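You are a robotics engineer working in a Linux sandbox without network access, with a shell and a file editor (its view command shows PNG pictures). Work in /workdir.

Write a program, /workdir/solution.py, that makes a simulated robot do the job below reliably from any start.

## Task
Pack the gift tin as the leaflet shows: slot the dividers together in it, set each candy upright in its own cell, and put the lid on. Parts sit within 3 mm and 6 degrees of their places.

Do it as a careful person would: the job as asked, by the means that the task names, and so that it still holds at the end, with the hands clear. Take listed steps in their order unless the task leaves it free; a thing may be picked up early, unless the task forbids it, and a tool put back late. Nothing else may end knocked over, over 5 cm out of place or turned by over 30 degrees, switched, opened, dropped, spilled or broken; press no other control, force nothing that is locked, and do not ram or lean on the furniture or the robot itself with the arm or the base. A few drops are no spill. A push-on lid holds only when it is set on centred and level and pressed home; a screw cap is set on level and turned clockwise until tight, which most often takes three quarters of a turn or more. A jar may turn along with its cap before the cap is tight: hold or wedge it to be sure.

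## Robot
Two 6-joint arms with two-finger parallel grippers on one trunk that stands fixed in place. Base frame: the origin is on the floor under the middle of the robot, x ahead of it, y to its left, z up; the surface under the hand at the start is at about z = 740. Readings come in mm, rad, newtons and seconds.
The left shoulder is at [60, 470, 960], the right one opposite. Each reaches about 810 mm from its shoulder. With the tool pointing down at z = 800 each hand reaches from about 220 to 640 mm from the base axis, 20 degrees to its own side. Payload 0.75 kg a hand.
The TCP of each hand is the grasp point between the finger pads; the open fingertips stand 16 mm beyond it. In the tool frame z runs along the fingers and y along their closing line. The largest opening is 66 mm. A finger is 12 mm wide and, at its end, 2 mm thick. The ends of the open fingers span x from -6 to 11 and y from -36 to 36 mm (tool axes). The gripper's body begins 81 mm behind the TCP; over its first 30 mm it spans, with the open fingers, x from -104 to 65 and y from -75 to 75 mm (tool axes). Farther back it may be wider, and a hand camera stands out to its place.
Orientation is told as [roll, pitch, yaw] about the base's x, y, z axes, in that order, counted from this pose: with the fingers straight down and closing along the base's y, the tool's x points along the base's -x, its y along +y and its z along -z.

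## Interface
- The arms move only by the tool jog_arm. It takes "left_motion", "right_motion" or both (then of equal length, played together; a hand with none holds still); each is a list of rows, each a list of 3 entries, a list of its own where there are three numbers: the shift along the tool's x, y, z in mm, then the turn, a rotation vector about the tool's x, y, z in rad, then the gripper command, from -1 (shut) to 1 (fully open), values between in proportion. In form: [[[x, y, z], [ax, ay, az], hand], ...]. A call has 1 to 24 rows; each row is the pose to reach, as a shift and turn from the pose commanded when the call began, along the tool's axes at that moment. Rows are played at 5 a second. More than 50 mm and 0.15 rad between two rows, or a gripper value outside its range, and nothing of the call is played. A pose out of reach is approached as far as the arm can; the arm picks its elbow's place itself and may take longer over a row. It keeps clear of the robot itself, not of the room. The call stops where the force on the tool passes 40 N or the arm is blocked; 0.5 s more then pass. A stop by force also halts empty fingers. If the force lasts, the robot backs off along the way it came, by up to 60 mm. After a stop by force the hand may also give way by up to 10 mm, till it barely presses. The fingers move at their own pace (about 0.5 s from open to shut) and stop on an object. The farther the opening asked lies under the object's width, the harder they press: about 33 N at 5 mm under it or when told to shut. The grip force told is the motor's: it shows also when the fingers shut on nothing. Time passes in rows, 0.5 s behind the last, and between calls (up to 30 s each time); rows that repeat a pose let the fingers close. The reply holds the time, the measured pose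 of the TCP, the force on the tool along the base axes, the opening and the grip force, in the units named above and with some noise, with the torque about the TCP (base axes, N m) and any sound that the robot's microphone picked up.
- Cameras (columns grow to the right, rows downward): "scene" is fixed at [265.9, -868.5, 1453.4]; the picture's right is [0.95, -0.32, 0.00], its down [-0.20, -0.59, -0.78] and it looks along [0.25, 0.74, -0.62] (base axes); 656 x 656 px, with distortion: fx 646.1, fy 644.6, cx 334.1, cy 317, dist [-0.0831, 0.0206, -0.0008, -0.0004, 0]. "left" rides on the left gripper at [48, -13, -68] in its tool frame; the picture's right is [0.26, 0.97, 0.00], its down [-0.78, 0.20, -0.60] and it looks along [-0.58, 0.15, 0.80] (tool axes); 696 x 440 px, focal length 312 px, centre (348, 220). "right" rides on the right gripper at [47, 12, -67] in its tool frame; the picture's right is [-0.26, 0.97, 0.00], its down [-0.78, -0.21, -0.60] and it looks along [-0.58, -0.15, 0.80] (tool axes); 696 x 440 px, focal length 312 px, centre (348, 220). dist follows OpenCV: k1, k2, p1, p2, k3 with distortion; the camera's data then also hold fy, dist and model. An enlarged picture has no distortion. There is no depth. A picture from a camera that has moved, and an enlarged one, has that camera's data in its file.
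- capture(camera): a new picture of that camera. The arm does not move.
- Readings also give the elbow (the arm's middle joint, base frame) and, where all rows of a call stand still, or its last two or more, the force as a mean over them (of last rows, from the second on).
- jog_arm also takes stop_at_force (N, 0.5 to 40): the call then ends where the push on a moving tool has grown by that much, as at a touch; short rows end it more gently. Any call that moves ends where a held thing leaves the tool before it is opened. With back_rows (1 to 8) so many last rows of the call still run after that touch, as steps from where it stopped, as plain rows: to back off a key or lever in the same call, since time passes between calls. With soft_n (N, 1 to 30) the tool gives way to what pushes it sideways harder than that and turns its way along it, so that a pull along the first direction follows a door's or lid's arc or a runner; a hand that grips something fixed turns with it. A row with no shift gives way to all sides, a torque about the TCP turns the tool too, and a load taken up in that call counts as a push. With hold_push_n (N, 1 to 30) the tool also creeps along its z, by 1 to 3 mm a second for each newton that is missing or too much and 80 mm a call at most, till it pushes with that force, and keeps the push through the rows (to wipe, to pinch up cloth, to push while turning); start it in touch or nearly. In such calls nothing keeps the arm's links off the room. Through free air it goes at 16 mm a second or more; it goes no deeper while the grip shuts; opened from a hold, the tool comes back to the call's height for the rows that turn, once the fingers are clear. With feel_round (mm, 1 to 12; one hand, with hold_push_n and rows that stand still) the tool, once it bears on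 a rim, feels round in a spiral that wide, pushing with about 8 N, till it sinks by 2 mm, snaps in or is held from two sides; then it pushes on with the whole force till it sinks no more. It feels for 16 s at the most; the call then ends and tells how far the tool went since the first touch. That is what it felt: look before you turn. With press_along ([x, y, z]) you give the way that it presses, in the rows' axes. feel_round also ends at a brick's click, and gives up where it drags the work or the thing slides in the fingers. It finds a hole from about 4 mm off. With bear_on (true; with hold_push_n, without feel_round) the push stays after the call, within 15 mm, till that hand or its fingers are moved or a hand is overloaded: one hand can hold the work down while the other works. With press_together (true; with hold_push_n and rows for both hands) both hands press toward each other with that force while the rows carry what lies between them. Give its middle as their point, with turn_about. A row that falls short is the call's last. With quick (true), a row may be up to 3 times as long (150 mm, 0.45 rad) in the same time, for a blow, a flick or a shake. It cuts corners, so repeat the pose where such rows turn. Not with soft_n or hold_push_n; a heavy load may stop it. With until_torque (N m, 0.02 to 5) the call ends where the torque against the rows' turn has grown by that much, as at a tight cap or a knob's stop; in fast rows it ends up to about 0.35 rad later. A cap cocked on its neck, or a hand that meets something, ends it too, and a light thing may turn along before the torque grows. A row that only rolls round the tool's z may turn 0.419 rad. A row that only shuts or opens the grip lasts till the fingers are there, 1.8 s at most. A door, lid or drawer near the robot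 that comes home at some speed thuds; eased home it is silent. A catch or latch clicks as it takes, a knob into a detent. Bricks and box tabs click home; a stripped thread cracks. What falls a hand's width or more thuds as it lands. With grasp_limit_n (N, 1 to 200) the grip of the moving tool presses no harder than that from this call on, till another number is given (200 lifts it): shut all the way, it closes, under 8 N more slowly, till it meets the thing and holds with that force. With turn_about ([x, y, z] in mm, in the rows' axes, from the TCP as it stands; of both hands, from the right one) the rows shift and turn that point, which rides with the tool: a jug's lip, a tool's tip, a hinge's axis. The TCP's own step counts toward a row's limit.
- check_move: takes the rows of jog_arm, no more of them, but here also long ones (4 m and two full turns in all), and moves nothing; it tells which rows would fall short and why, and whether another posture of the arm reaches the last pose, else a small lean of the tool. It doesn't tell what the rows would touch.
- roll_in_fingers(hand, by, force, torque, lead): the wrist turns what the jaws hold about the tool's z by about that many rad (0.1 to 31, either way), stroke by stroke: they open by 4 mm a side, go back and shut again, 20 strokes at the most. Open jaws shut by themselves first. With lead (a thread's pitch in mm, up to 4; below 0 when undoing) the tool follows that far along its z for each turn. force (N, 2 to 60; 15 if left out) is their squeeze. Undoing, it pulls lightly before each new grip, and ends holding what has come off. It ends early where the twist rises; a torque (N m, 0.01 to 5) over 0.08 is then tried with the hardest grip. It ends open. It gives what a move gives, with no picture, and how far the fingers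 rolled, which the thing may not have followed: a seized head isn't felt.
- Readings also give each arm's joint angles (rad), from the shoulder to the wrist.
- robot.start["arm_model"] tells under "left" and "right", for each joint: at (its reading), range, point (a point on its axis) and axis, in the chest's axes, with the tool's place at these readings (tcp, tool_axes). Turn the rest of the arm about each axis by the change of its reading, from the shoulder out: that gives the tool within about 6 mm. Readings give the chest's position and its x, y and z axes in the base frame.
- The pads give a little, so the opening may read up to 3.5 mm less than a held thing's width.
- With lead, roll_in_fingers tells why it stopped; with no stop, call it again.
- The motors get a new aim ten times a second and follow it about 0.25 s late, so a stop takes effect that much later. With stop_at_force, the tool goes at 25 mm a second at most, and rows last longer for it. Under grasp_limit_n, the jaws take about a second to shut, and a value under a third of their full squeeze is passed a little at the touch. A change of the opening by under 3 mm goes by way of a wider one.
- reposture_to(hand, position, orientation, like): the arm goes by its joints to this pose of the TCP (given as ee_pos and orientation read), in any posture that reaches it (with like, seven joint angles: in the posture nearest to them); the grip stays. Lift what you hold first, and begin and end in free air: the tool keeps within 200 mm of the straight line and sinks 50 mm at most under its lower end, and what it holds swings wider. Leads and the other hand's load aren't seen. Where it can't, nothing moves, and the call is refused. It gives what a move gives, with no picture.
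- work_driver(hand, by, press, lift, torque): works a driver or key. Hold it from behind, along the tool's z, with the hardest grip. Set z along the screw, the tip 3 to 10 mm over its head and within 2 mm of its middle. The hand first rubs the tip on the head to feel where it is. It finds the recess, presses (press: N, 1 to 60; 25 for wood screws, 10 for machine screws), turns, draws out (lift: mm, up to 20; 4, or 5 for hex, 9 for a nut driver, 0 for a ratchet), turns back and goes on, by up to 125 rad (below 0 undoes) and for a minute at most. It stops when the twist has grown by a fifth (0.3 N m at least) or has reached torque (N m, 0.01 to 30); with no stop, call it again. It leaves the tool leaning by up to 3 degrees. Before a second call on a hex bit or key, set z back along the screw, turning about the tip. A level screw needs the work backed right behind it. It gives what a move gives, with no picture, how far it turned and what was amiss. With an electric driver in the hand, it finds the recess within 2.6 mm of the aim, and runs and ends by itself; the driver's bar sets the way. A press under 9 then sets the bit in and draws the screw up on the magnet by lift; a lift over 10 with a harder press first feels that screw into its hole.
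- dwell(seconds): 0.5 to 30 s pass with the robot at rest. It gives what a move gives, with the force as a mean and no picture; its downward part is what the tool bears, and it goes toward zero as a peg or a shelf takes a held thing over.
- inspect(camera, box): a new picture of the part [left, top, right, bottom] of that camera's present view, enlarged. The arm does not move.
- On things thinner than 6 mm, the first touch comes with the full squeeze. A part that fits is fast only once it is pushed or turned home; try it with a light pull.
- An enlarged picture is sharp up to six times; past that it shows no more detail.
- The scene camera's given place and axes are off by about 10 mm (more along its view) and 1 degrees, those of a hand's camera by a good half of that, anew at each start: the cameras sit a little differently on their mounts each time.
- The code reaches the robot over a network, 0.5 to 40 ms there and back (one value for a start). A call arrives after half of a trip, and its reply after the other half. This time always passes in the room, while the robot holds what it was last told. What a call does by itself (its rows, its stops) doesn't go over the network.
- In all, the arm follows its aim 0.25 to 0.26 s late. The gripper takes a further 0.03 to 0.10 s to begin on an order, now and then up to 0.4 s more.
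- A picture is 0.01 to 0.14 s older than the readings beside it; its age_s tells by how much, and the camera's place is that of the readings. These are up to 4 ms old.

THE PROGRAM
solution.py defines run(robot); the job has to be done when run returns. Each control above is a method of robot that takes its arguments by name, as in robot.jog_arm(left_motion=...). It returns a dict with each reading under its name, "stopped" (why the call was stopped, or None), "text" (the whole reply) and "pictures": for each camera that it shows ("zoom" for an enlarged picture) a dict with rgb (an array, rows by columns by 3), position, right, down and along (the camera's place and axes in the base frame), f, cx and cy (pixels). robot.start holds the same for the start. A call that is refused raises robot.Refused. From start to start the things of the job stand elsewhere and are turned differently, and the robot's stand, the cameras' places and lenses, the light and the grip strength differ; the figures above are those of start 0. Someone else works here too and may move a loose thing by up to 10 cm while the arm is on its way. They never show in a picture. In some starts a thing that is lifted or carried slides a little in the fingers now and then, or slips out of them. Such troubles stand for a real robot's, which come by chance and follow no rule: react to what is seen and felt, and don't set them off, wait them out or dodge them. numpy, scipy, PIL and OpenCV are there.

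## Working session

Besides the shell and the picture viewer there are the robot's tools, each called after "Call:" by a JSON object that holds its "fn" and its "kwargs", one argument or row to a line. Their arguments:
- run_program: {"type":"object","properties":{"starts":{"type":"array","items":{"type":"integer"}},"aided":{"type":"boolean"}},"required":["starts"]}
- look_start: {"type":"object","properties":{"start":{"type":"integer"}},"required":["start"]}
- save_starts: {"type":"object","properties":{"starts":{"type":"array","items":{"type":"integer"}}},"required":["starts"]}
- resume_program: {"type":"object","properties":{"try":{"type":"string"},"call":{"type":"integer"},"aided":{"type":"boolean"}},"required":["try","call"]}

Start 0 reads:
clock: 0.0
left_ee_pos: [279.0, 81.6, 1085.4]
left_orientation: [0.01, 0.007, 0.0]
left_wrist_force: [-0.1, 0.8, -0.3]
left_wrist_torque: [-0.02, 0.01, 0.05]
left_gripper_width: 65.9
left_grasp_force: 0.0
left_joint angles: [1.058, 0.335, 0.0, 1.03, 0.0, 1.789, 1.056]
left_elbow: [134.4, 335.2, 1221.0]
right_ee_pos: [434.3, -345.5, 1000.2]
right_orientation: [-0.001, 0.009, 0.0]
right_wrist_force: [0.1, 0.3, 0.1]
right_wrist_torque: [0.02, -0.01, -0.01]
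right_gripper_width: 66.0
right_grasp_force: 0.0
right_joint angles: [0.319, 0.138, 0.0, 1.599, 0.002, 1.414, 0.319]
right_elbow: [154.2, -438.0, 1248.1]
chest position: [-0.1, 0.1, 960.0]
chest axes: [[1.0, 0.0, 0.0], [0.0, 1.0, 0.0], [0.0, 0.0, 1.0]]
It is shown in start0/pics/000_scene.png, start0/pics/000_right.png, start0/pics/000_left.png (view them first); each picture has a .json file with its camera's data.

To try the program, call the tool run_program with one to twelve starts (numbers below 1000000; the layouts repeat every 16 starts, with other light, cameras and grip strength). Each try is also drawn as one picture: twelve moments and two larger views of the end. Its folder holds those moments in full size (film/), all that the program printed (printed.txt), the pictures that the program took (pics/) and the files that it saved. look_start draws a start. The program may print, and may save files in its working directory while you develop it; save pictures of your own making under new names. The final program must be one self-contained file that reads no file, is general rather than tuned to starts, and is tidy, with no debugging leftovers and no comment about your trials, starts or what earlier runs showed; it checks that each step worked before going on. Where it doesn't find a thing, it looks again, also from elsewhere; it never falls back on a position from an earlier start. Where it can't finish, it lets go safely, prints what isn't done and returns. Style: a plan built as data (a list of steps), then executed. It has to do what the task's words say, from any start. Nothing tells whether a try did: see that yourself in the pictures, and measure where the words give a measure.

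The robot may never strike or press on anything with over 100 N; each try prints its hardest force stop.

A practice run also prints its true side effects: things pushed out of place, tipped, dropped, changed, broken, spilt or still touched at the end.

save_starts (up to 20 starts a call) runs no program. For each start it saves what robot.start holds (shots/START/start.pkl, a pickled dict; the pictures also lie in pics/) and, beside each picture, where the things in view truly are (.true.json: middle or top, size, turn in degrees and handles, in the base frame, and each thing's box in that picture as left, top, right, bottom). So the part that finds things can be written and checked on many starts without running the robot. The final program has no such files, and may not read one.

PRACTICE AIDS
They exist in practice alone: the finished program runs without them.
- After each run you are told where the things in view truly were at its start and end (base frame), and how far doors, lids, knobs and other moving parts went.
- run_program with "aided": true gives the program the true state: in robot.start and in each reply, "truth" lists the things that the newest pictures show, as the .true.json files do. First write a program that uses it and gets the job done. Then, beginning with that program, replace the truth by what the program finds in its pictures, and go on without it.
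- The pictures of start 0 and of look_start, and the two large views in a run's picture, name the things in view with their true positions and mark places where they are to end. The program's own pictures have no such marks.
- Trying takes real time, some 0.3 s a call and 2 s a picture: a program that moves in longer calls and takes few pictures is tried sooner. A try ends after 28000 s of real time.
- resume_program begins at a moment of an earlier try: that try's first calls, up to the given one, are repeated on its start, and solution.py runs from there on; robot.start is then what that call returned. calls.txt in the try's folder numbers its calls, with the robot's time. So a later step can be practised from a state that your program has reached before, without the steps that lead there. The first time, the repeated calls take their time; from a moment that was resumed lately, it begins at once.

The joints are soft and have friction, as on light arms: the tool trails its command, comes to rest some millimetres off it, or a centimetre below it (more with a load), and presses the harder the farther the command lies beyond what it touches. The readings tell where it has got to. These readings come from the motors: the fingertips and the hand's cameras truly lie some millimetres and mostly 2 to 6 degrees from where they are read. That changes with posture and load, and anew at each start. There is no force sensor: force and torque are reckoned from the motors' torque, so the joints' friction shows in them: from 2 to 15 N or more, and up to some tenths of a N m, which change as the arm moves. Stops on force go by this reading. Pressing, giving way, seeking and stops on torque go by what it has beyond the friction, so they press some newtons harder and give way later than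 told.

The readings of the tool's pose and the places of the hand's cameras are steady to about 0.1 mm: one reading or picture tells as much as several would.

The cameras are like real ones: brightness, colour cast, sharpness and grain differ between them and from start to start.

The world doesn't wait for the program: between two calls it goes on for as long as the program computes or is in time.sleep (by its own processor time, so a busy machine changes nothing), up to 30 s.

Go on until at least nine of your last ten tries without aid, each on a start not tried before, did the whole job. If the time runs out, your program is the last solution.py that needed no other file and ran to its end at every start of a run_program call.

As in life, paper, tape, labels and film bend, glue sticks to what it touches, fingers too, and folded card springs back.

```bash
cd /workdir; ls -laR . | head -50; for f in start0/pics/*.json; do echo $f; cat $f; echo; done; nproc; free -g; python3 -c "import cv2, scipy, numpy; print(cv2.__version__, scipy.__version__, numpy.__version__)"
```

```text
.:
total 16
drwxr-xr-x  4 agent agent 4096 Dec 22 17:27 .
drwxr-xr-x 22 root  root  4096 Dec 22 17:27 ..
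drwxr-xr-x  2 agent agent 4096 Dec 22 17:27 pics
drwxr-xr-x  3 agent agent 4096 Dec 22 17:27 start0

./pics:
total 8
drwxr-xr-x 2 agent agent 4096 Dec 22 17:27 .
drwxr-xr-x 4 agent agent 4096 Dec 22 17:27 ..

./start0:
total 12
drwxr-xr-x 3 agent agent 4096 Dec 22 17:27 .
drwxr-xr-x 4 agent agent 4096 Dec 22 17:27 ..
drwxr-xr-x 2 agent agent 4096 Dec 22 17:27 pics

./start0/pics:
total 1380
drwxr-xr-x 2 agent agent   4096 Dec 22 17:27 .
drwxr-xr-x 3 agent agent   4096 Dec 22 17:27 ..
-rw-r--r-- 1 agent agent    193 Jan  1  1970 000_left.json
-rw-r--r-- 1 agent agent 410163 Jan  1  1970 000_left.png
-rw-r--r-- 1 agent agent    198 Jan  1  1970 000_right.json
-rw-r--r-- 1 agent agent 364354 Jan  1  1970 000_right.png
-rw-r--r-- 1 agent agent    275 Jan  1  1970 000_scene.json
-rw-r--r-- 1 agent agent 611464 Jan  1  1970 000_scene.png
start0/pics/000_left.json
{"position": [232.0, 69.2, 1153.6], "right": [-0.2543, 0.967, 0.0104], "down": [0.7795, 0.1986, 0.594], "along": [0.5724, 0.1592, -0.8043], "f": 311.8, "cx": 348.0, "cy": 220.0, "age_s": 0.095}
start0/pics/000_right.json
{"position": [387.5, -333.9, 1067.6], "right": [0.2565, 0.9665, -0.0043], "down": [0.7801, -0.2044, 0.5914], "along": [0.5707, -0.155, -0.8064], "f": 311.8, "cx": 348.0, "cy": 220.0, "age_s": 0.104}
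start0/pics/000_scene.json
{"position": [265.9, -868.5, 1453.4], "right": [0.9489, -0.3154, 0.0], "down": [-0.1956, -0.5884, -0.7846], "along": [0.2475, 0.7445, -0.62], "f": 646.1, "cx": 334.1, "cy": 317.0, "fy": 644.6, "dist": [-0.0831, 0.0206, -0.0008, -0.0004, 0], "model": "radial", "age_s": 0.092}
2
               total        used        free      shared  buff/cache   available
Mem:               3           0           3           0           0           3
Swap:              0           0           0
4.12.0 1.16.1 2.3.5
```

View /workdir/start0/pics/000_scene.png

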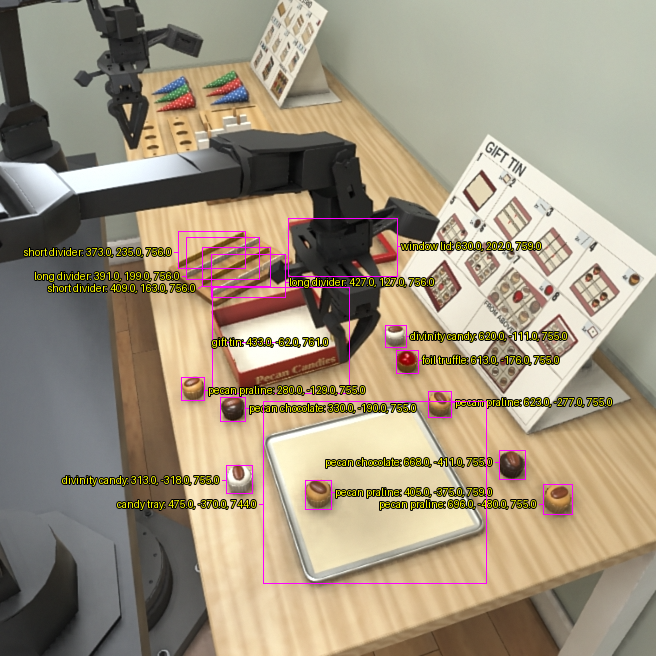

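View /workdir/start0/pics/000_right.png

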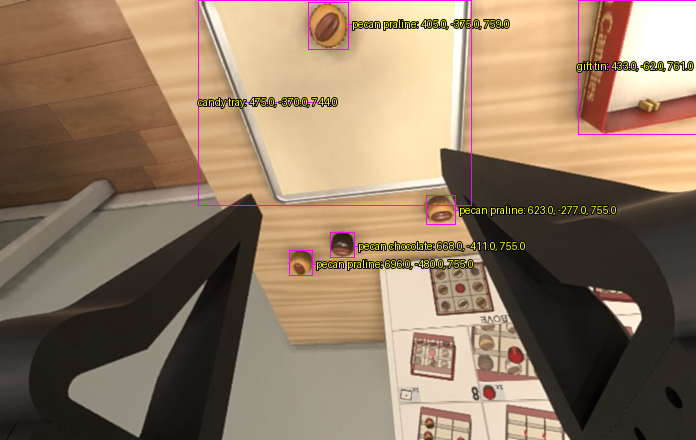

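View /workdir/start0/pics/000_left.png

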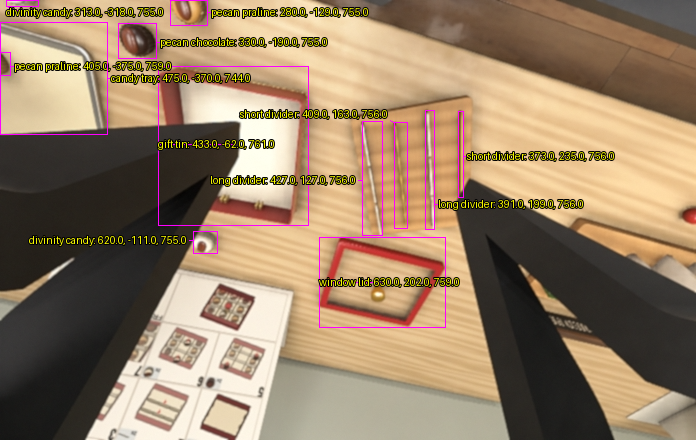

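Call:
{"fn": "save_starts", "kwargs": {
  "starts": [0,1,2,3,4,5,6,7,8,9,10,11,12,13,14,15]
}}

```text
shots/0: start.pkl, pics/000_scene.true.json, pics/000_right.true.json, pics/000_left.true.json
shots/1: start.pkl, pics/000_scene.true.json, pics/000_right.true.json, pics/000_left.true.json
shots/2: start.pkl, pics/000_scene.true.json, pics/000_right.true.json, pics/000_left.true.json
shots/3: start.pkl, pics/000_scene.true.json, pics/000_right.true.json, pics/000_left.true.json
shots/4: start.pkl, pics/000_scene.true.json, pics/000_right.true.json, pics/000_left.true.json
shots/5: start.pkl, pics/000_scene.true.json, pics/000_right.true.json, pics/000_left.true.json
shots/6: start.pkl, pics/000_scene.true.json, pics/000_right.true.json, pics/000_left.true.json
shots/7: start.pkl, pics/000_scene.true.json, pics/000_right.true.json, pics/000_left.true.json
shots/8: start.pkl, pics/000_scene.true.json, pics/000_right.true.json, pics/000_left.true.json
shots/9: start.pkl, pics/000_scene.true.json, pics/000_right.true.json, pics/000_left.true.json
shots/10: start.pkl, pics/000_scene.true.json, pics/000_right.true.json, pics/000_left.true.json
shots/11: start.pkl, pics/000_scene.true.json, pics/000_right.true.json, pics/000_left.true.json
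shots/12: start.pkl, pics/000_scene.true.json, pics/000_right.true.json, pics/000_left.true.json
shots/13: start.pkl, pics/000_scene.true.json, pics/000_right.true.json, pics/000_left.true.json
shots/14: start.pkl, pics/000_scene.true.json, pics/000_right.true.json, pics/000_left.true.json
shots/15: start.pkl, pics/000_scene.true.json, pics/000_right.true.json, pics/000_left.true.json
```

Call:
{"fn": "look_start", "kwargs": {
  "start": 1
}}

```text
clock: 0.0
left_ee_pos: [353.0, 25.1, 955.3]
left_orientation: [0.012, 0.007, 0.0]
left_wrist_force: [-0.1, 0.0, -0.9]
left_wrist_torque: [0.04, 0.02, 0.03]
left_gripper_width: 66.1
left_grasp_force: 0.0
left_joint angles: [0.988, 0.684, 0.0, 0.887, 0.0, 1.585, 0.988]
left_elbow: [190.4, 277.5, 1156.5]
right_ee_pos: [412.5, -284.6, 1056.7]
right_orientation: [-0.003, 0.01, 0.002]
right_wrist_force: [0.2, 0.0, -0.2]
right_wrist_torque: [0.02, 0.01, -0.01]
right_gripper_width: 66.0
right_grasp_force: 0.0
right_joint angles: [0.483, 0.14, 0.0, 1.407, 0.003, 1.607, 0.48]
right_elbow: [147.4, -425.0, 1249.1]
chest position: [0.2, -0.0, 960.2]
chest axes: [[1.0, 0.0, 0.0], [0.0, 1.0, 0.0], [0.0, 0.0, 1.0]]
pictures: runs/002_start1/pics/000_scene.png, runs/002_start1/pics/000_right.png, runs/002_start1/pics/000_left.png
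```

```bash
cd /workdir; cat shots/0/pics/000_scene.true.json; echo; python3 -c "
import pickle
s=pickle.load(open('shots/0/start.pkl','rb'))
for k,v in s.items():
    if k=='pictures':
        for c,p in v.items(): print(c,{a:(b if a!='rgb' else b.shape) for a,b in p.items()})
    else: print(k,v)
"; ls shots/0/pics
```

```text
{"time_s": 0.0, "things": [{"name": "gift tin", "centre": [433.0, -62.0, 761.0], "size": [182.0, 166.0, 42.0], "yaw": -175.0, "tilt": 0, "foot_top_z": [740.0, 782.0], "box": [212, 287, 349, 393]}, {"name": "short divider", "centre": [373.0, 235.0, 756.0], "size": [158.0, 2.0, 20.0], "yaw": 26.0, "tilt": 0, "foot_top_z": [746.0, 766.0], "box": [178, 231, 245, 268]}, {"name": "long divider", "centre": [391.0, 199.0, 756.0], "size": [174.0, 2.0, 20.0], "yaw": 26.0, "tilt": 0, "foot_top_z": [746.0, 766.0], "box": [186, 237, 259, 279]}, {"name": "short divider", "centre": [409.0, 163.0, 756.0], "size": [158.0, 2.0, 20.0], "yaw": 26.0, "tilt": 0, "foot_top_z": [746.0, 766.0], "box": [202, 247, 270, 286]}, {"name": "long divider", "centre": [427.0, 127.0, 756.0], "size": [174.0, 2.0, 20.0], "yaw": 26.0, "tilt": 0, "foot_top_z": [746.0, 766.0], "box": [211, 254, 285, 297]}, {"name": "pecan praline", "centre": [280.0, -129.0, 755.0], "size": [35.0, 35.0, 30.0], "yaw": 19.0, "tilt": 0, "foot_top_z": [740.0, 769.0], "box": [181, 377, 204, 400]}, {"name": "divinity candy", "centre": [620.0, -111.0, 755.0], "size": [35.0, 35.0, 30.0], "yaw": 171.0, "tilt": 0, "foot_top_z": [740.0, 769.0], "box": [385, 325, 406, 347]}, {"name": "pecan chocolate", "centre": [330.0, -190.0, 755.0], "size": [35.0, 35.0, 30.0], "yaw": 9.0, "tilt": 0, "foot_top_z": [740.0, 769.0], "box": [220, 397, 245, 421]}, {"name": "pecan praline", "centre": [623.0, -277.0, 755.0], "size": [35.0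, 35.0, 30.0], "yaw": 93.0, "tilt": 0, "foot_top_z": [740.0, 769.0], "box": [428, 391, 451, 417]}, {"name": "foil truffle", "centre": [613.0, -176.0, 755.0], "size": [35.0, 35.0, 30.0], "yaw": 64.0, "tilt": 0, "foot_top_z": [740.0, 769.0], "box": [396, 350, 418, 373]}, {"name": "pecan praline", "centre": [405.0, -375.0, 759.0], "size": [35.0, 35.0, 30.0], "yaw": -55.0, "tilt": 0, "foot_top_z": [744.0, 773.0], "box": [305, 480, 331, 509]}, {"name": "pecan chocolate", "centre": [668.0, -411.0, 755.0], "size": [35.0, 35.0, 30.0], "yaw": 76.0, "tilt": 0, "foot_top_z": [740.0, 769.0], "box": [499, 450, 525, 479]}, {"name": "divinity candy", "centre": [313.0, -318.0, 755.0], "size": [35.0, 35.0, 30.0], "yaw": -92.0, "tilt": 0, "foot_top_z": [740.0, 769.0], "box": [226, 465, 252, 493]}, {"name": "pecan praline", "centre": [696.0, -480.0, 755.0], "size": [35.0, 35.0, 30.0], "yaw": 6.0, "tilt": 0, "foot_top_z": [740.0, 769.0], "box": [543, 484, 572, 514]}, {"name": "window lid", "centre": [630.0, 202.0, 759.0], "size": [188.0, 172.0, 38.0], "yaw": -90.0, "tilt": 0, "foot_top_z": [740.0, 778.0], "box": [288, 218, 397, 276]}, {"name": "candy tray", "centre": [475.0, -370.0, 744.0], "size": [235.0, 235.0, 9.0], "yaw": -90.0, "tilt": 0, "foot_top_z": [740.0, 749.0], "box": [263, 401, 486, 583]}]}
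stopped None
text clock: 0.0
left_ee_pos: [279.0, 81.6, 1085.4]
left_orientation: [0.01, 0.007, 0.0]
left_wrist_force: [-0.1, 0.8, -0.3]
left_wrist_torque: [-0.02, 0.01, 0.05]
left_gripper_width: 65.9
left_grasp_force: 0.0
left_joint angles: [1.058, 0.335, 0.0, 1.03, 0.0, 1.789, 1.056]
left_elbow: [134.4, 335.2, 1221.0]
right_ee_pos: [434.3, -345.5, 1000.2]
right_orientation: [-0.001, 0.009, 0.0]
right_wrist_force: [0.1, 0.3, 0.1]
right_wrist_torque: [0.02, -0.01, -0.01]
right_gripper_width: 66.0
right_grasp_force: 0.0
right_joint angles: [0.319, 0.138, 0.0, 1.599, 0.002, 1.414, 0.319]
right_elbow: [154.2, -438.0, 1248.1]
chest position: [-0.1, 0.1, 960.0]
chest axes: [[1.0, 0.0, 0.0], [0.0, 1.0, 0.0], [0.0, 0.0, 1.0]]
clock 0.0
left_ee_pos [279.0, 81.6, 1085.4]
left_orientation [0.01, 0.007, 0.0]
left_wrist_force [-0.1, 0.8, -0.3]
left_wrist_torque [-0.02, 0.01, 0.05]
left_gripper_width 65.9
left_grasp_force 0.0
left_joint angles [1.058, 0.335, 0.0, 1.03, 0.0, 1.789, 1.056]
left_elbow [134.4, 335.2, 1221.0]
right_ee_pos [434.3, -345.5, 1000.2]
right_orientation [-0.001, 0.009, 0.0]
right_wrist_force [0.1, 0.3, 0.1]
right_wrist_torque [0.02, -0.01, -0.01]
right_gripper_width 66.0
right_grasp_force 0.0
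right_joint angles [0.319, 0.138, 0.0, 1.599, 0.002, 1.414, 0.319]
right_elbow [154.2, -438.0, 1248.1]
chest position [-0.1, 0.1, 960.0]
chest axes [[1.0, 0.0, 0.0], [0.0, 1.0, 0.0], [0.0, 0.0, 1.0]]
scene {'position': array([ 265.9, -868.5, 1453.4]), 'right': array([ 0.9489, -0.3154,  0.    ]), 'down': array([-0.1956, -0.5884, -0.7846]), 'along': array([ 0.2475,  0.7445, -0.62  ]), 'f': 646.1, 'cx': 334.1, 'cy': 317.0, 'fy': 644.6, 'dist': array([-0.0831,  0.0206, -0.0008, -0.0004,  0.    ]), 'model': 'radial', 'age_s': 0.092, 'rgb': (656, 656, 3)}
right {'position': array([ 387.5, -333.9, 1067.6]), 'right': array([ 0.2565,  0.9665, -0.0043]), 'down': array([ 0.7801, -0.2044,  0.5914]), 'along': array([ 0.5707, -0.155 , -0.8064]), 'f': 311.8, 'cx': 348.0, 'cy': 220.0, 'age_s': 0.104, 'rgb': (440, 696, 3)}
left {'position': array([ 232. ,   69.2, 1153.6]), 'right': array([-0.2543,  0.967 ,  0.0104]), 'down': array([0.7795, 0.1986, 0.594 ]), 'along': array([ 0.5724,  0.1592, -0.8043]), 'f': 311.8, 'cx': 348.0, 'cy': 220.0, 'age_s': 0.095, 'rgb': (440, 696, 3)}
arm_model {'left': {'at': [1.05749, 0.33458, 0.0, 1.03044, 0.00087, 1.78949, 1.05627], 'range': [[-3.05433, 3.05433], [-1.81514, 1.22173], [0.0, 0.0], [0.03491, 3.10669], [-3.05433, 3.05433], [-1.8326, 2.19911], [-3.05433, 3.05433]], 'point': [[60.0, 470.0, -48.0], [60.0, 470.0, 0.0], [60.0, 470.0, 0.0], [136.0, 335.2, 263.8], [232.1, 164.6, 304.7], [280.2, 79.4, 325.1], [279.5, 80.5, 220.4]], 'axis': [[0.0, 0.0, -1.0], [0.8711, 0.491, 0.0], [0.0, 0.0, 0.0], [0.8711, 0.491, 0.0], [-0.4807, 0.8527, -0.2044], [0.8712, 0.4909, -0.0008], [0.007, -0.0109, 0.9999]], 'slides': [False, False, False, False, False, False, False], 'tcp': [278.9, 81.5, 125.4], 'tool_axes': [[-1.0, 0.0005, 0.0062], [0.0006, 0.9999, 0.0109], [-0.0062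, 0.0109, -0.9999]]}, 'right': {'at': [0.32027, 0.13753, 0.0, 1.5982, 0.00192, 1.41441, 0.31905], 'range': [[-3.05433, 3.05433], [-1.81514, 1.22173], [0.0, 0.0], [0.03491, 3.10669], [-3.05433, 3.05433], [-1.8326, 2.19911], [-3.05433, 3.05433]], 'point': [[60.0, -470.0, -48.1], [60.0, -470.0, 0.0], [60.0, -470.0, 0.0], [155.0, -438.5, 289.0], [342.3, -376.4, 256.1], [435.9, -345.3, 239.7], [435.0, -345.4, 135.0]], 'axis': [[0.0, 0.0, 1.0], [-0.3148, 0.9492, 0.0], [0.0, 0.0, 0.0], [-0.3148, 0.9492, 0.0], [0.9363, 0.3105, -0.1643], [-0.3145, 0.9493, 0.0019], [-0.0088, -0.0009, -1.0]], 'slides': [False, False, False, False, False, False, False], 'tcp': [434.2, -345.5, 40.0], 'tool_axes': [[-1.0, -0.0002, 0.008], [-0.0002, 1.0, -0.0009], [-0.008, -0.0009, -1.0]]}}
000_left.json
000_left.png
000_left.true.json
000_right.json
000_right.png
000_right.true.json
000_scene.json
000_scene.png
000_scene.true.json
```

```bash
cd /workdir; mkdir -p tmp; python3 -c "
from PIL import Image
for g in range(4):
    im=Image.new('RGB',(1312,1312))
    for i in range(4):
        im.paste(Image.open(f'shots/{g*4+i}/pics/000_scene.png'),((i%2)*656,(i//2)*656))
    im.save(f'tmp/m{g}.png')
"
```

```text
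(no output)
```

View /workdir/tmp/m0.png

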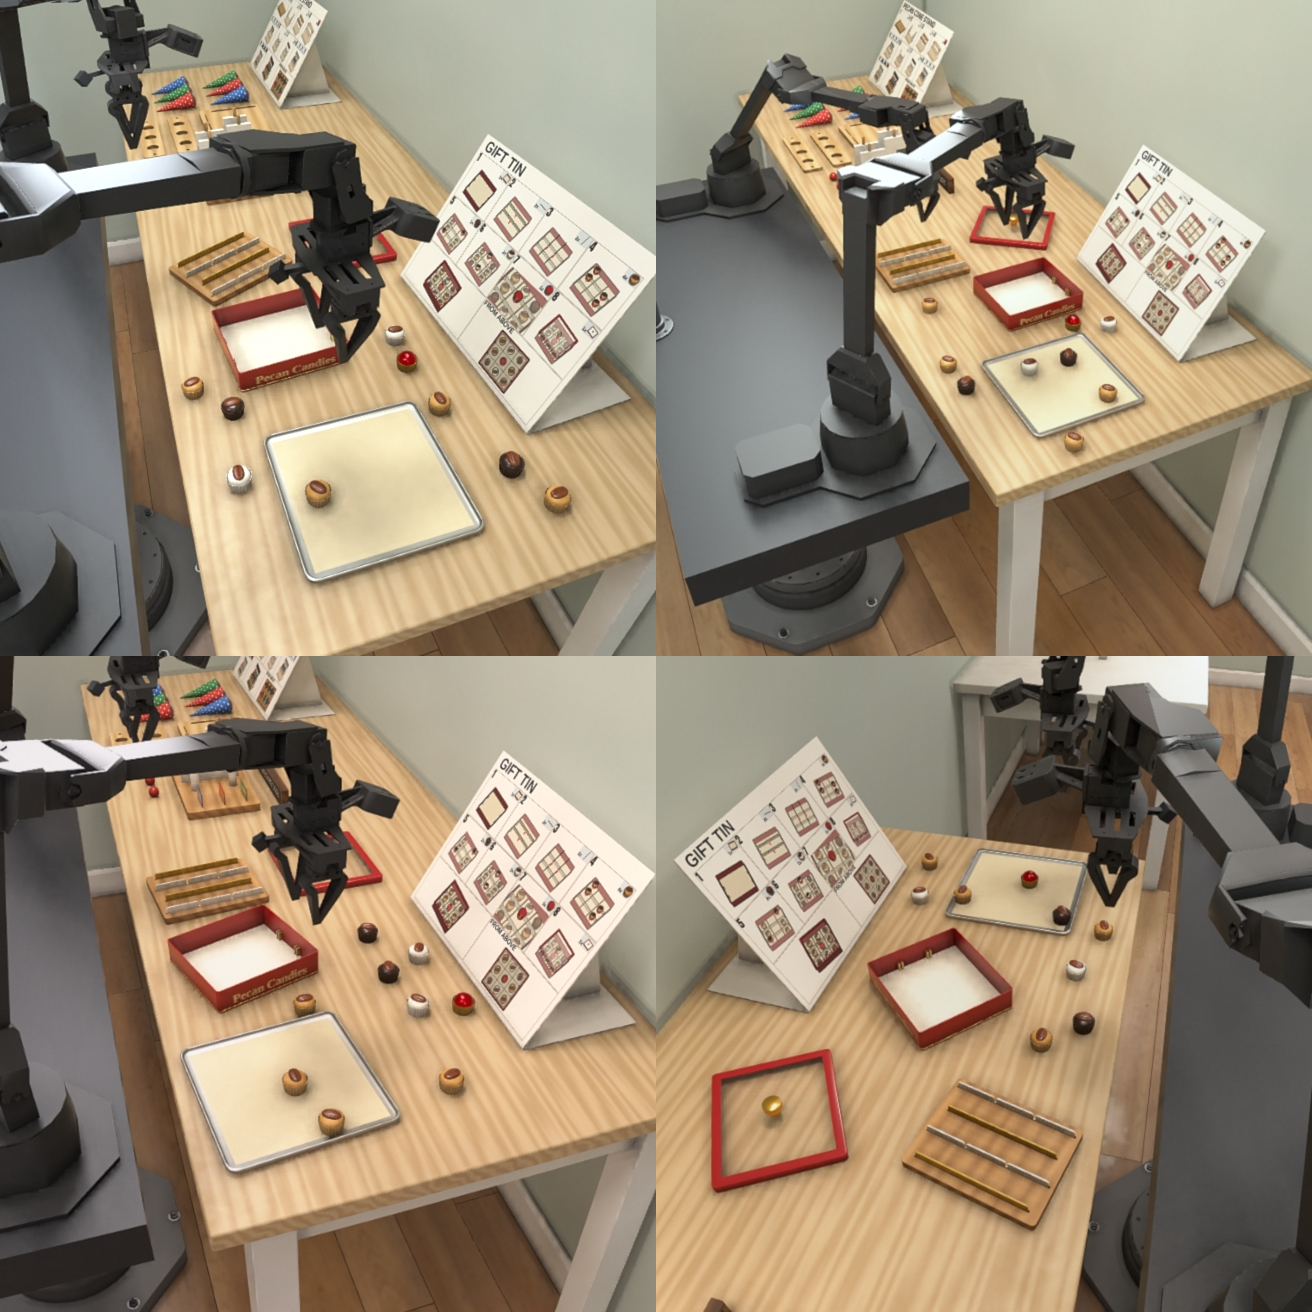

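View /workdir/tmp/m1.png

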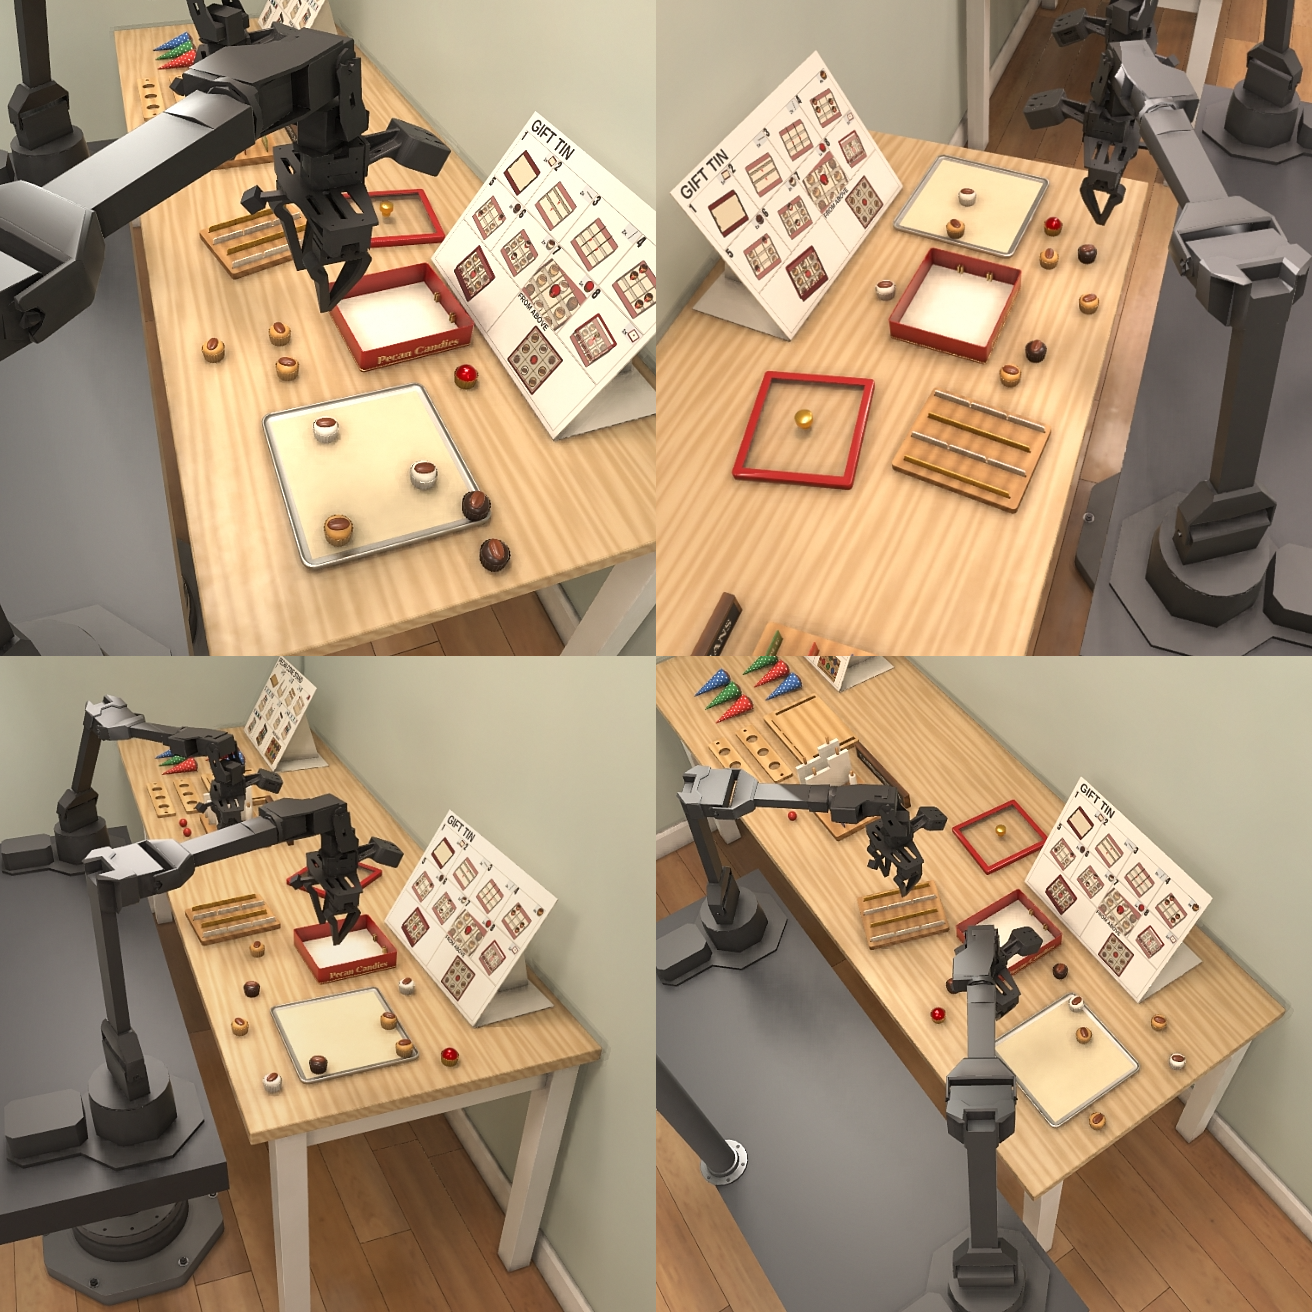

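View /workdir/tmp/m2.png

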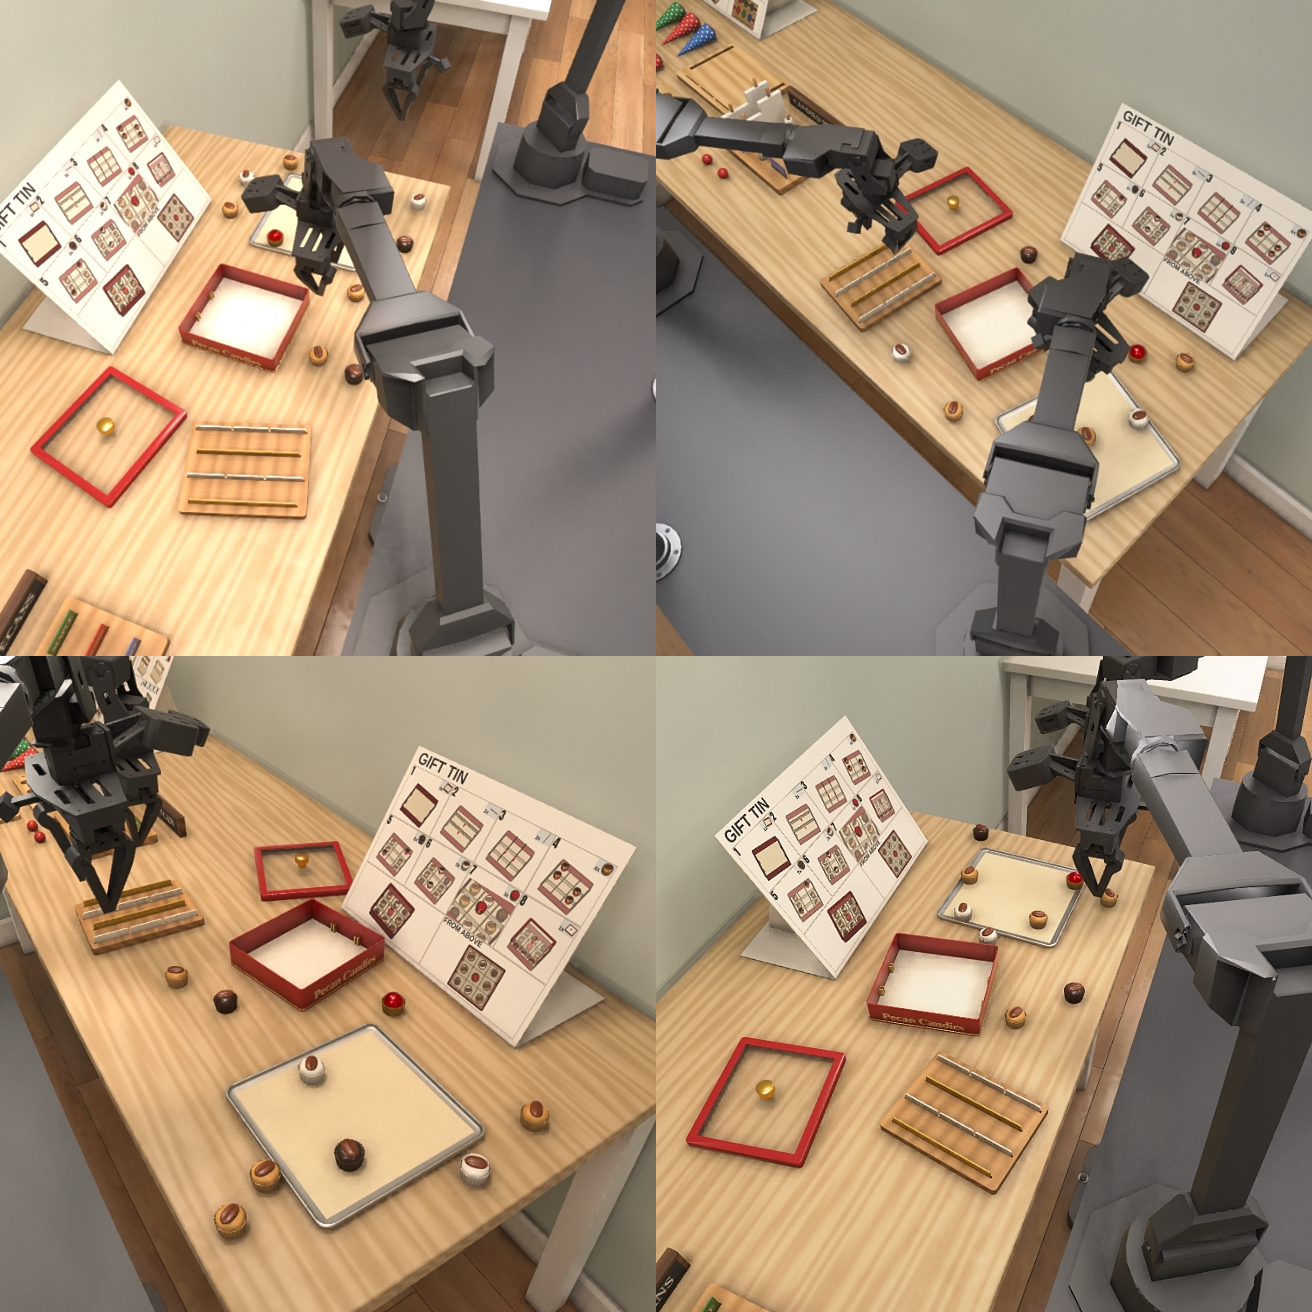

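View /workdir/tmp/m3.png

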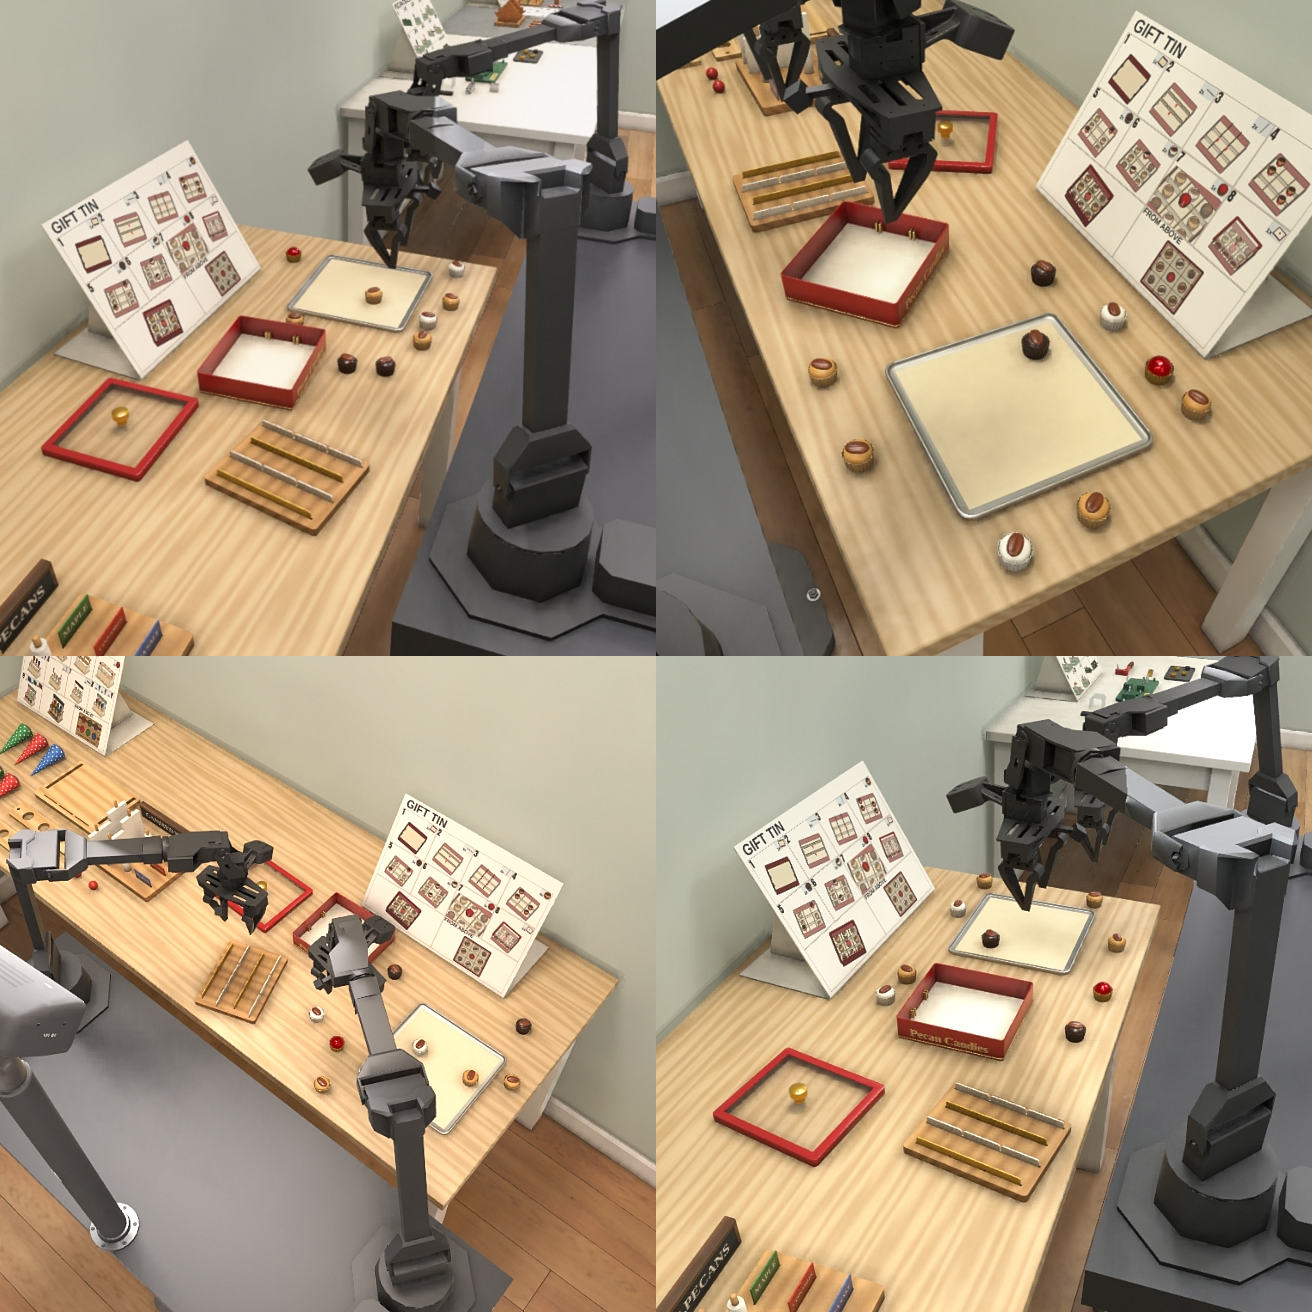

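```bash
cd /workdir; cat > tmp/tr.py <<'E'
import json,pickle,numpy as np
for s in range(16):
    T={}
    for c in ['scene','left','right']:
        for t in json.load(open(f'shots/{s}/pics/000_{c}.true.json'))['things']:
            T[(t['name'],tuple(t['centre']))]=t
    st=pickle.load(open(f'shots/{s}/start.pkl','rb'))
    print(s,'cam',st['pictures']['scene']['position'],'L',st['left_ee_pos'],'R',st['right_ee_pos'],st['chest position'])
    o={}
    for (n,c),t in T.items(): o.setdefault(n,[]).append((int(c[0]),int(c[1]),int(c[2]),int(t['yaw'])) if 'cand' not in n[-6:] and 'pecan' not in n and 'foil' not in n else (int(c[0]),int(c[1])))
    print('   ','; '.join(f'{n.split()[0] if "div" in n or "lid" in n else n}:{v}' for n,v in sorted(o.items())).replace(' ',''))
    if s<4: print([ (t['name'],t['size']) for t in T.values() if t['name'] in('gift tin','window lid')])
E
python3 tmp/tr.py
```

```text
0 cam [ 265.9 -868.5 1453.4] L [279.0, 81.6, 1085.4] R [434.3, -345.5, 1000.2] [-0.1, 0.1, 960.0]
    candytray:[(475,-370,744,-90)];divinity:[(620,-111),(313,-318)];foiltruffle:[(613,-176)];gifttin:[(433,-62,761,-175)];long:[(391,199,756,26),(427,127,756,26)];pecanchocolate:[(330,-190),(668,-411)];pecanpraline:[(280,-129),(623,-277),(405,-375),(696,-480)];short:[(373,235,756,26),(409,163,756,26)];window:[(630,202,759,-90)]
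[('gift tin', [182.0, 166.0, 42.0]), ('window lid', [188.0, 172.0, 38.0])]
1 cam [ -180.5 -1393.7  1750.1] L [353.0, 25.1, 955.3] R [412.5, -284.6, 1056.7] [0.2, -0.0, 960.2]
    divider:[(390,130,747,-89)];divinity:[(651,-259),(435,-317)];foiltruffle:[(587,-224)];gifttin:[(548,-97,761,2)];long:[(389,150,756,1),(390,70,756,1)];pecanchocolate:[(305,-311),(517,-324)];pecanpraline:[(410,-527),(300,-238),(344,-40),(529,-447)];short:[(389,190,756,1),(390,110,756,1)];window:[(664,194,759,143)]
[('gift tin', [182.0, 166.0, 42.0]), ('window lid', [188.0, 172.0, 38.0])]
2 cam [  195.5 -1125.3  1548.1] L [284.6, 57.2, 1080.2] R [435.0, -307.2, 991.9] [0.1, -0.1, 960.1]
    candytray:[(385,-367,744,-85)];divinity:[(615,-273),(666,-153)];foiltruffle:[(681,-291)];gifttin:[(392,-86,761,18)];long:[(377,171,756,5),(384,91,756,5)];pecanchocolate:[(608,-72),(602,-185)];pecanpraline:[(454,-222),(395,-377),(596,-434),(420,-458)];short:[(373,211,756,5),(381,131,756,5)];window:[(610,182,759,-89)]
[('gift tin', [182.0, 166.0, 42.0]), ('window lid', [188.0, 172.0, 38.0])]
3 cam [ 251.2  707.5 1496.7] L [283.5, 60.9, 1046.1] R [388.5, -245.6, 1020.9] [0.1, -0.1, 959.8]
    candytray:[(469,-304,744,-91)];divinity:[(646,-228),(327,-93)];foiltruffle:[(454,-322)];gifttin:[(532,3,761,137)];long:[(380,281,756,-14),(361,204,756,-14)];pecanchocolate:[(374,-225),(296,21)];pecanpraline:[(352,70),(296,-206),(566,-244),(665,-342)];short:[(390,320,756,-14),(371,242,756,-14)];window:[(675,286,759,121)]
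[('gift tin', [182.0, 166.0, 42.0]), ('window lid', [188.0, 172.0, 38.0])]
4 cam [ 226.4 -686.8 1433.7] L [331.0, 127.5, 1045.4] R [354.3, -222.2, 1067.8] [0.1, 0.2, 960.0]
    candytray:[(425,-220,744,-90)];divinity:[(385,-156),(481,-259)];foiltruffle:[(606,-116)];gifttin:[(554,30,761,-177)];long:[(396,324,756,14),(416,247,756,14)];pecanchocolate:[(518,-383),(524,-319)];pecanpraline:[(268,36),(357,-304),(364,-30),(370,44)];short:[(386,363,756,14),(406,285,756,14)];window:[(640,314,759,172)]
5 cam [ 187.4  942.7 1758.9] L [271.3, 104.0, 1067.2] R [274.7, -93.0, 1075.5] [0.1, -0.0, 960.0]
    divider:[(389,321,747,-96)];divinity:[(621,66),(562,-202)];foiltruffle:[(389,-173)];gifttin:[(494,69,761,-93)];long:[(391,340,756,-6),(382,261,756,-6)];pecanchocolate:[(346,123),(314,-121)];pecanpraline:[(555,-110),(371,181),(376,-88),(287,-3)];short:[(395,380,756,-6),(387,301,756,-6)];window:[(633,359,759,-79)]
6 cam [   64.  -1417.9  1766.2] L [345.7, 77.3, 1018.6] R [417.4, -374.0, 1065.0] [0.2, 0.1, 960.0]
    divider:[(364,202,747,-85)];divinity:[(648,-179),(307,-373)];foiltruffle:[(640,-409)];gifttin:[(568,-16,761,3)];long:[(362,222,756,5),(369,142,756,5)];pecanchocolate:[(399,-356),(340,-87)];pecanpraline:[(569,-278),(387,51),(288,-200),(567,-363)];short:[(358,262,756,5),(366,182,756,5)];window:[(657,317,759,35)]
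7 cam [ -97.3 -733.6 2307. ] L [351.0, 227.0, 1029.0] R [343.8, -83.1, 987.6] [-0.2, 0.1, 960.0]
    candytray:[(473,-169,744,-90)];divinity:[(654,-320),(572,-89)];foiltruffle:[(316,69)];gifttin:[(561,142,761,-180)];long:[(410,367,756,-20),(383,292,756,-20)];pecanchocolate:[(386,111),(598,1)];pecanpraline:[(434,-324),(535,-158),(314,-74),(685,-229)];short:[(424,405,756,-20),(397,329,756,-20)];window:[(734,407,759,-4)]
8 cam [ 158.6  592.  1626.7] L [349.0, 57.2, 977.8] R [322.1, -267.0, 1062.6] [-0.0, -0.2, 960.0]
    divider:[(397,286,747,-73)];divinity:[(295,-381),(670,-330)];foiltruffle:[(539,-178)];gifttin:[(512,25,761,178)];long:[(391,305,756,17),(415,229,756,17)];pecanchocolate:[(293,73),(290,-250)];pecanpraline:[(661,-226),(363,58),(345,-98),(599,-414)];short:[(380,344,756,17),(403,267,756,17)];window:[(631,304,759,-102)]
9 cam [-110.3 -596.4 1923.2] L [340.3, 99.0, 1013.3] R [377.4, -273.2, 1013.0] [0.1, 0.0, 960.3]
    candytray:[(414,-305,744,-106)];divinity:[(311,48),(504,-342)];foiltruffle:[(610,-256)];gifttin:[(478,-34,761,-15)];long:[(396,224,756,-6),(388,145,756,-6)];pecanchocolate:[(376,-227),(643,44)];pecanpraline:[(295,-105),(415,-301),(656,-330),(342,-352)];short:[(401,264,756,-6),(392,184,756,-6)];window:[(627,243,759,170)]
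10 cam [ 147.5 -653.6 1394.5] L [382.6, 169.4, 990.7] R [272.5, -99.1, 1071.9] [0.1, -0.1, 960.0]
    divider:[(415,339,747,-95)];divinity:[(538,-368),(466,-143)];foiltruffle:[(635,-93)];gifttin:[(594,73,761,-168)];long:[(417,359,756,-5),(410,279,756,-5)];pecanchocolate:[(437,43),(432,-277)];pecanpraline:[(341,-247),(651,-352),(284,-276),(400,135)];short:[(420,399,756,-5),(413,319,756,-5)];window:[(734,319,759,-114)]
11 cam [ 149.7  735.9 1531.9] L [262.2, 125.3, 1074.2] R [324.0, -142.7, 1008.4] [0.1, -0.1, 960.0]
    candytray:[(475,-170,744,-90)];divinity:[(475,-31),(541,-71)];foiltruffle:[(377,-240)];gifttin:[(511,110,761,-169)];long:[(371,339,756,-10),(357,260,756,-10)];pecanchocolate:[(613,-329),(293,39)];pecanpraline:[(574,-178),(364,125),(406,-105),(302,-218)];short:[(377,378,756,-10),(364,299,756,-10)];window:[(643,397,759,-78)]
12 cam [  58.  1081.1 1522.3] L [320.8, 150.3, 1027.2] R [362.9, -207.7, 984.4] [-0.0, -0.0, 960.0]
    candytray:[(475,-170,744,-90)];divinity:[(321,-98),(316,-308)];foiltruffle:[(658,-251)];gifttin:[(547,132,761,-86)];long:[(410,377,756,-11),(395,298,756,-11)];pecanchocolate:[(352,66),(416,81)];pecanpraline:[(297,-177),(551,-8),(314,-31),(442,-142)];short:[(418,416,756,-11),(403,337,756,-11)];window:[(689,352,759,91)]
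13 cam [ 186.8 -742.1 1394.9] L [347.5, 70.0, 1030.9] R [350.1, -229.7, 1057.8] [0.0, -0.1, 959.9]
    candytray:[(477,-260,744,-91)];divinity:[(657,-193),(386,-428)];foiltruffle:[(655,-295)];gifttin:[(415,40,761,-136)];long:[(389,290,756,-2),(386,210,756,-2)];pecanchocolate:[(621,-78),(541,-197)];pecanpraline:[(292,-255),(479,-422),(296,-123),(660,-359)];short:[(390,330,756,-2),(387,250,756,-2)];window:[(655,314,759,60)]
14 cam [-297.5 -627.5 2296.6] L [361.4, 210.5, 1017.5] R [344.5, -80.7, 1029.0] [0.1, 0.1, 960.1]
    divider:[(375,247,747,-72)];divinity:[(412,53),(489,-174)];foiltruffle:[(383,-30)];gifttin:[(615,142,761,-89)];long:[(368,266,756,18),(394,190,756,18)];pecanchocolate:[(679,-317),(615,-9)];pecanpraline:[(328,-205),(496,-301),(546,-374),(286,-70)];short:[(356,304,756,18),(381,228,756,18)];window:[(601,393,759,88)]
15 cam [ 100.8 1152.  1585.7] L [354.6, 222.3, 1066.7] R [336.5, -109.4, 978.4] [0.0, -0.1, 959.9]
    candytray:[(475,-170,744,-90)];divinity:[(622,-196),(637,119)];foiltruffle:[(287,-13)];gifttin:[(487,121,761,0)];long:[(367,393,756,-9),(354,314,756,-9)];pecanchocolate:[(522,-105),(305,109)];pecanpraline:[(295,-174),(610,-325),(372,-322),(627,49)];short:[(374,432,756,-9),(361,353,756,-9)];window:[(647,397,759,-9)]
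```

```bash
cd /workdir; cat > solution.py <<'E'
import numpy as np
from PIL import Image
def run(robot):
    for n,b in dict(l1=[390,80,520,210],l2=[500,140,650,290],l3=[340,170,470,300],l4=[430,220,590,380],tin=[225,230,390,365],rack=[70,205,215,310],lid=[245,165,360,255]).items():
        r=robot.inspect(camera='scene',box=b)
        p=r['pictures']['zoom']
        print(n,p['rgb'].shape,{k:v for k,v in p.items() if k!='rgb'})
        Image.fromarray(p['rgb']).save(n+'.png')
    print(r['text'])
    print([m for m in dir(robot) if not m.startswith('_')])
E
```

```text
(no output)
```

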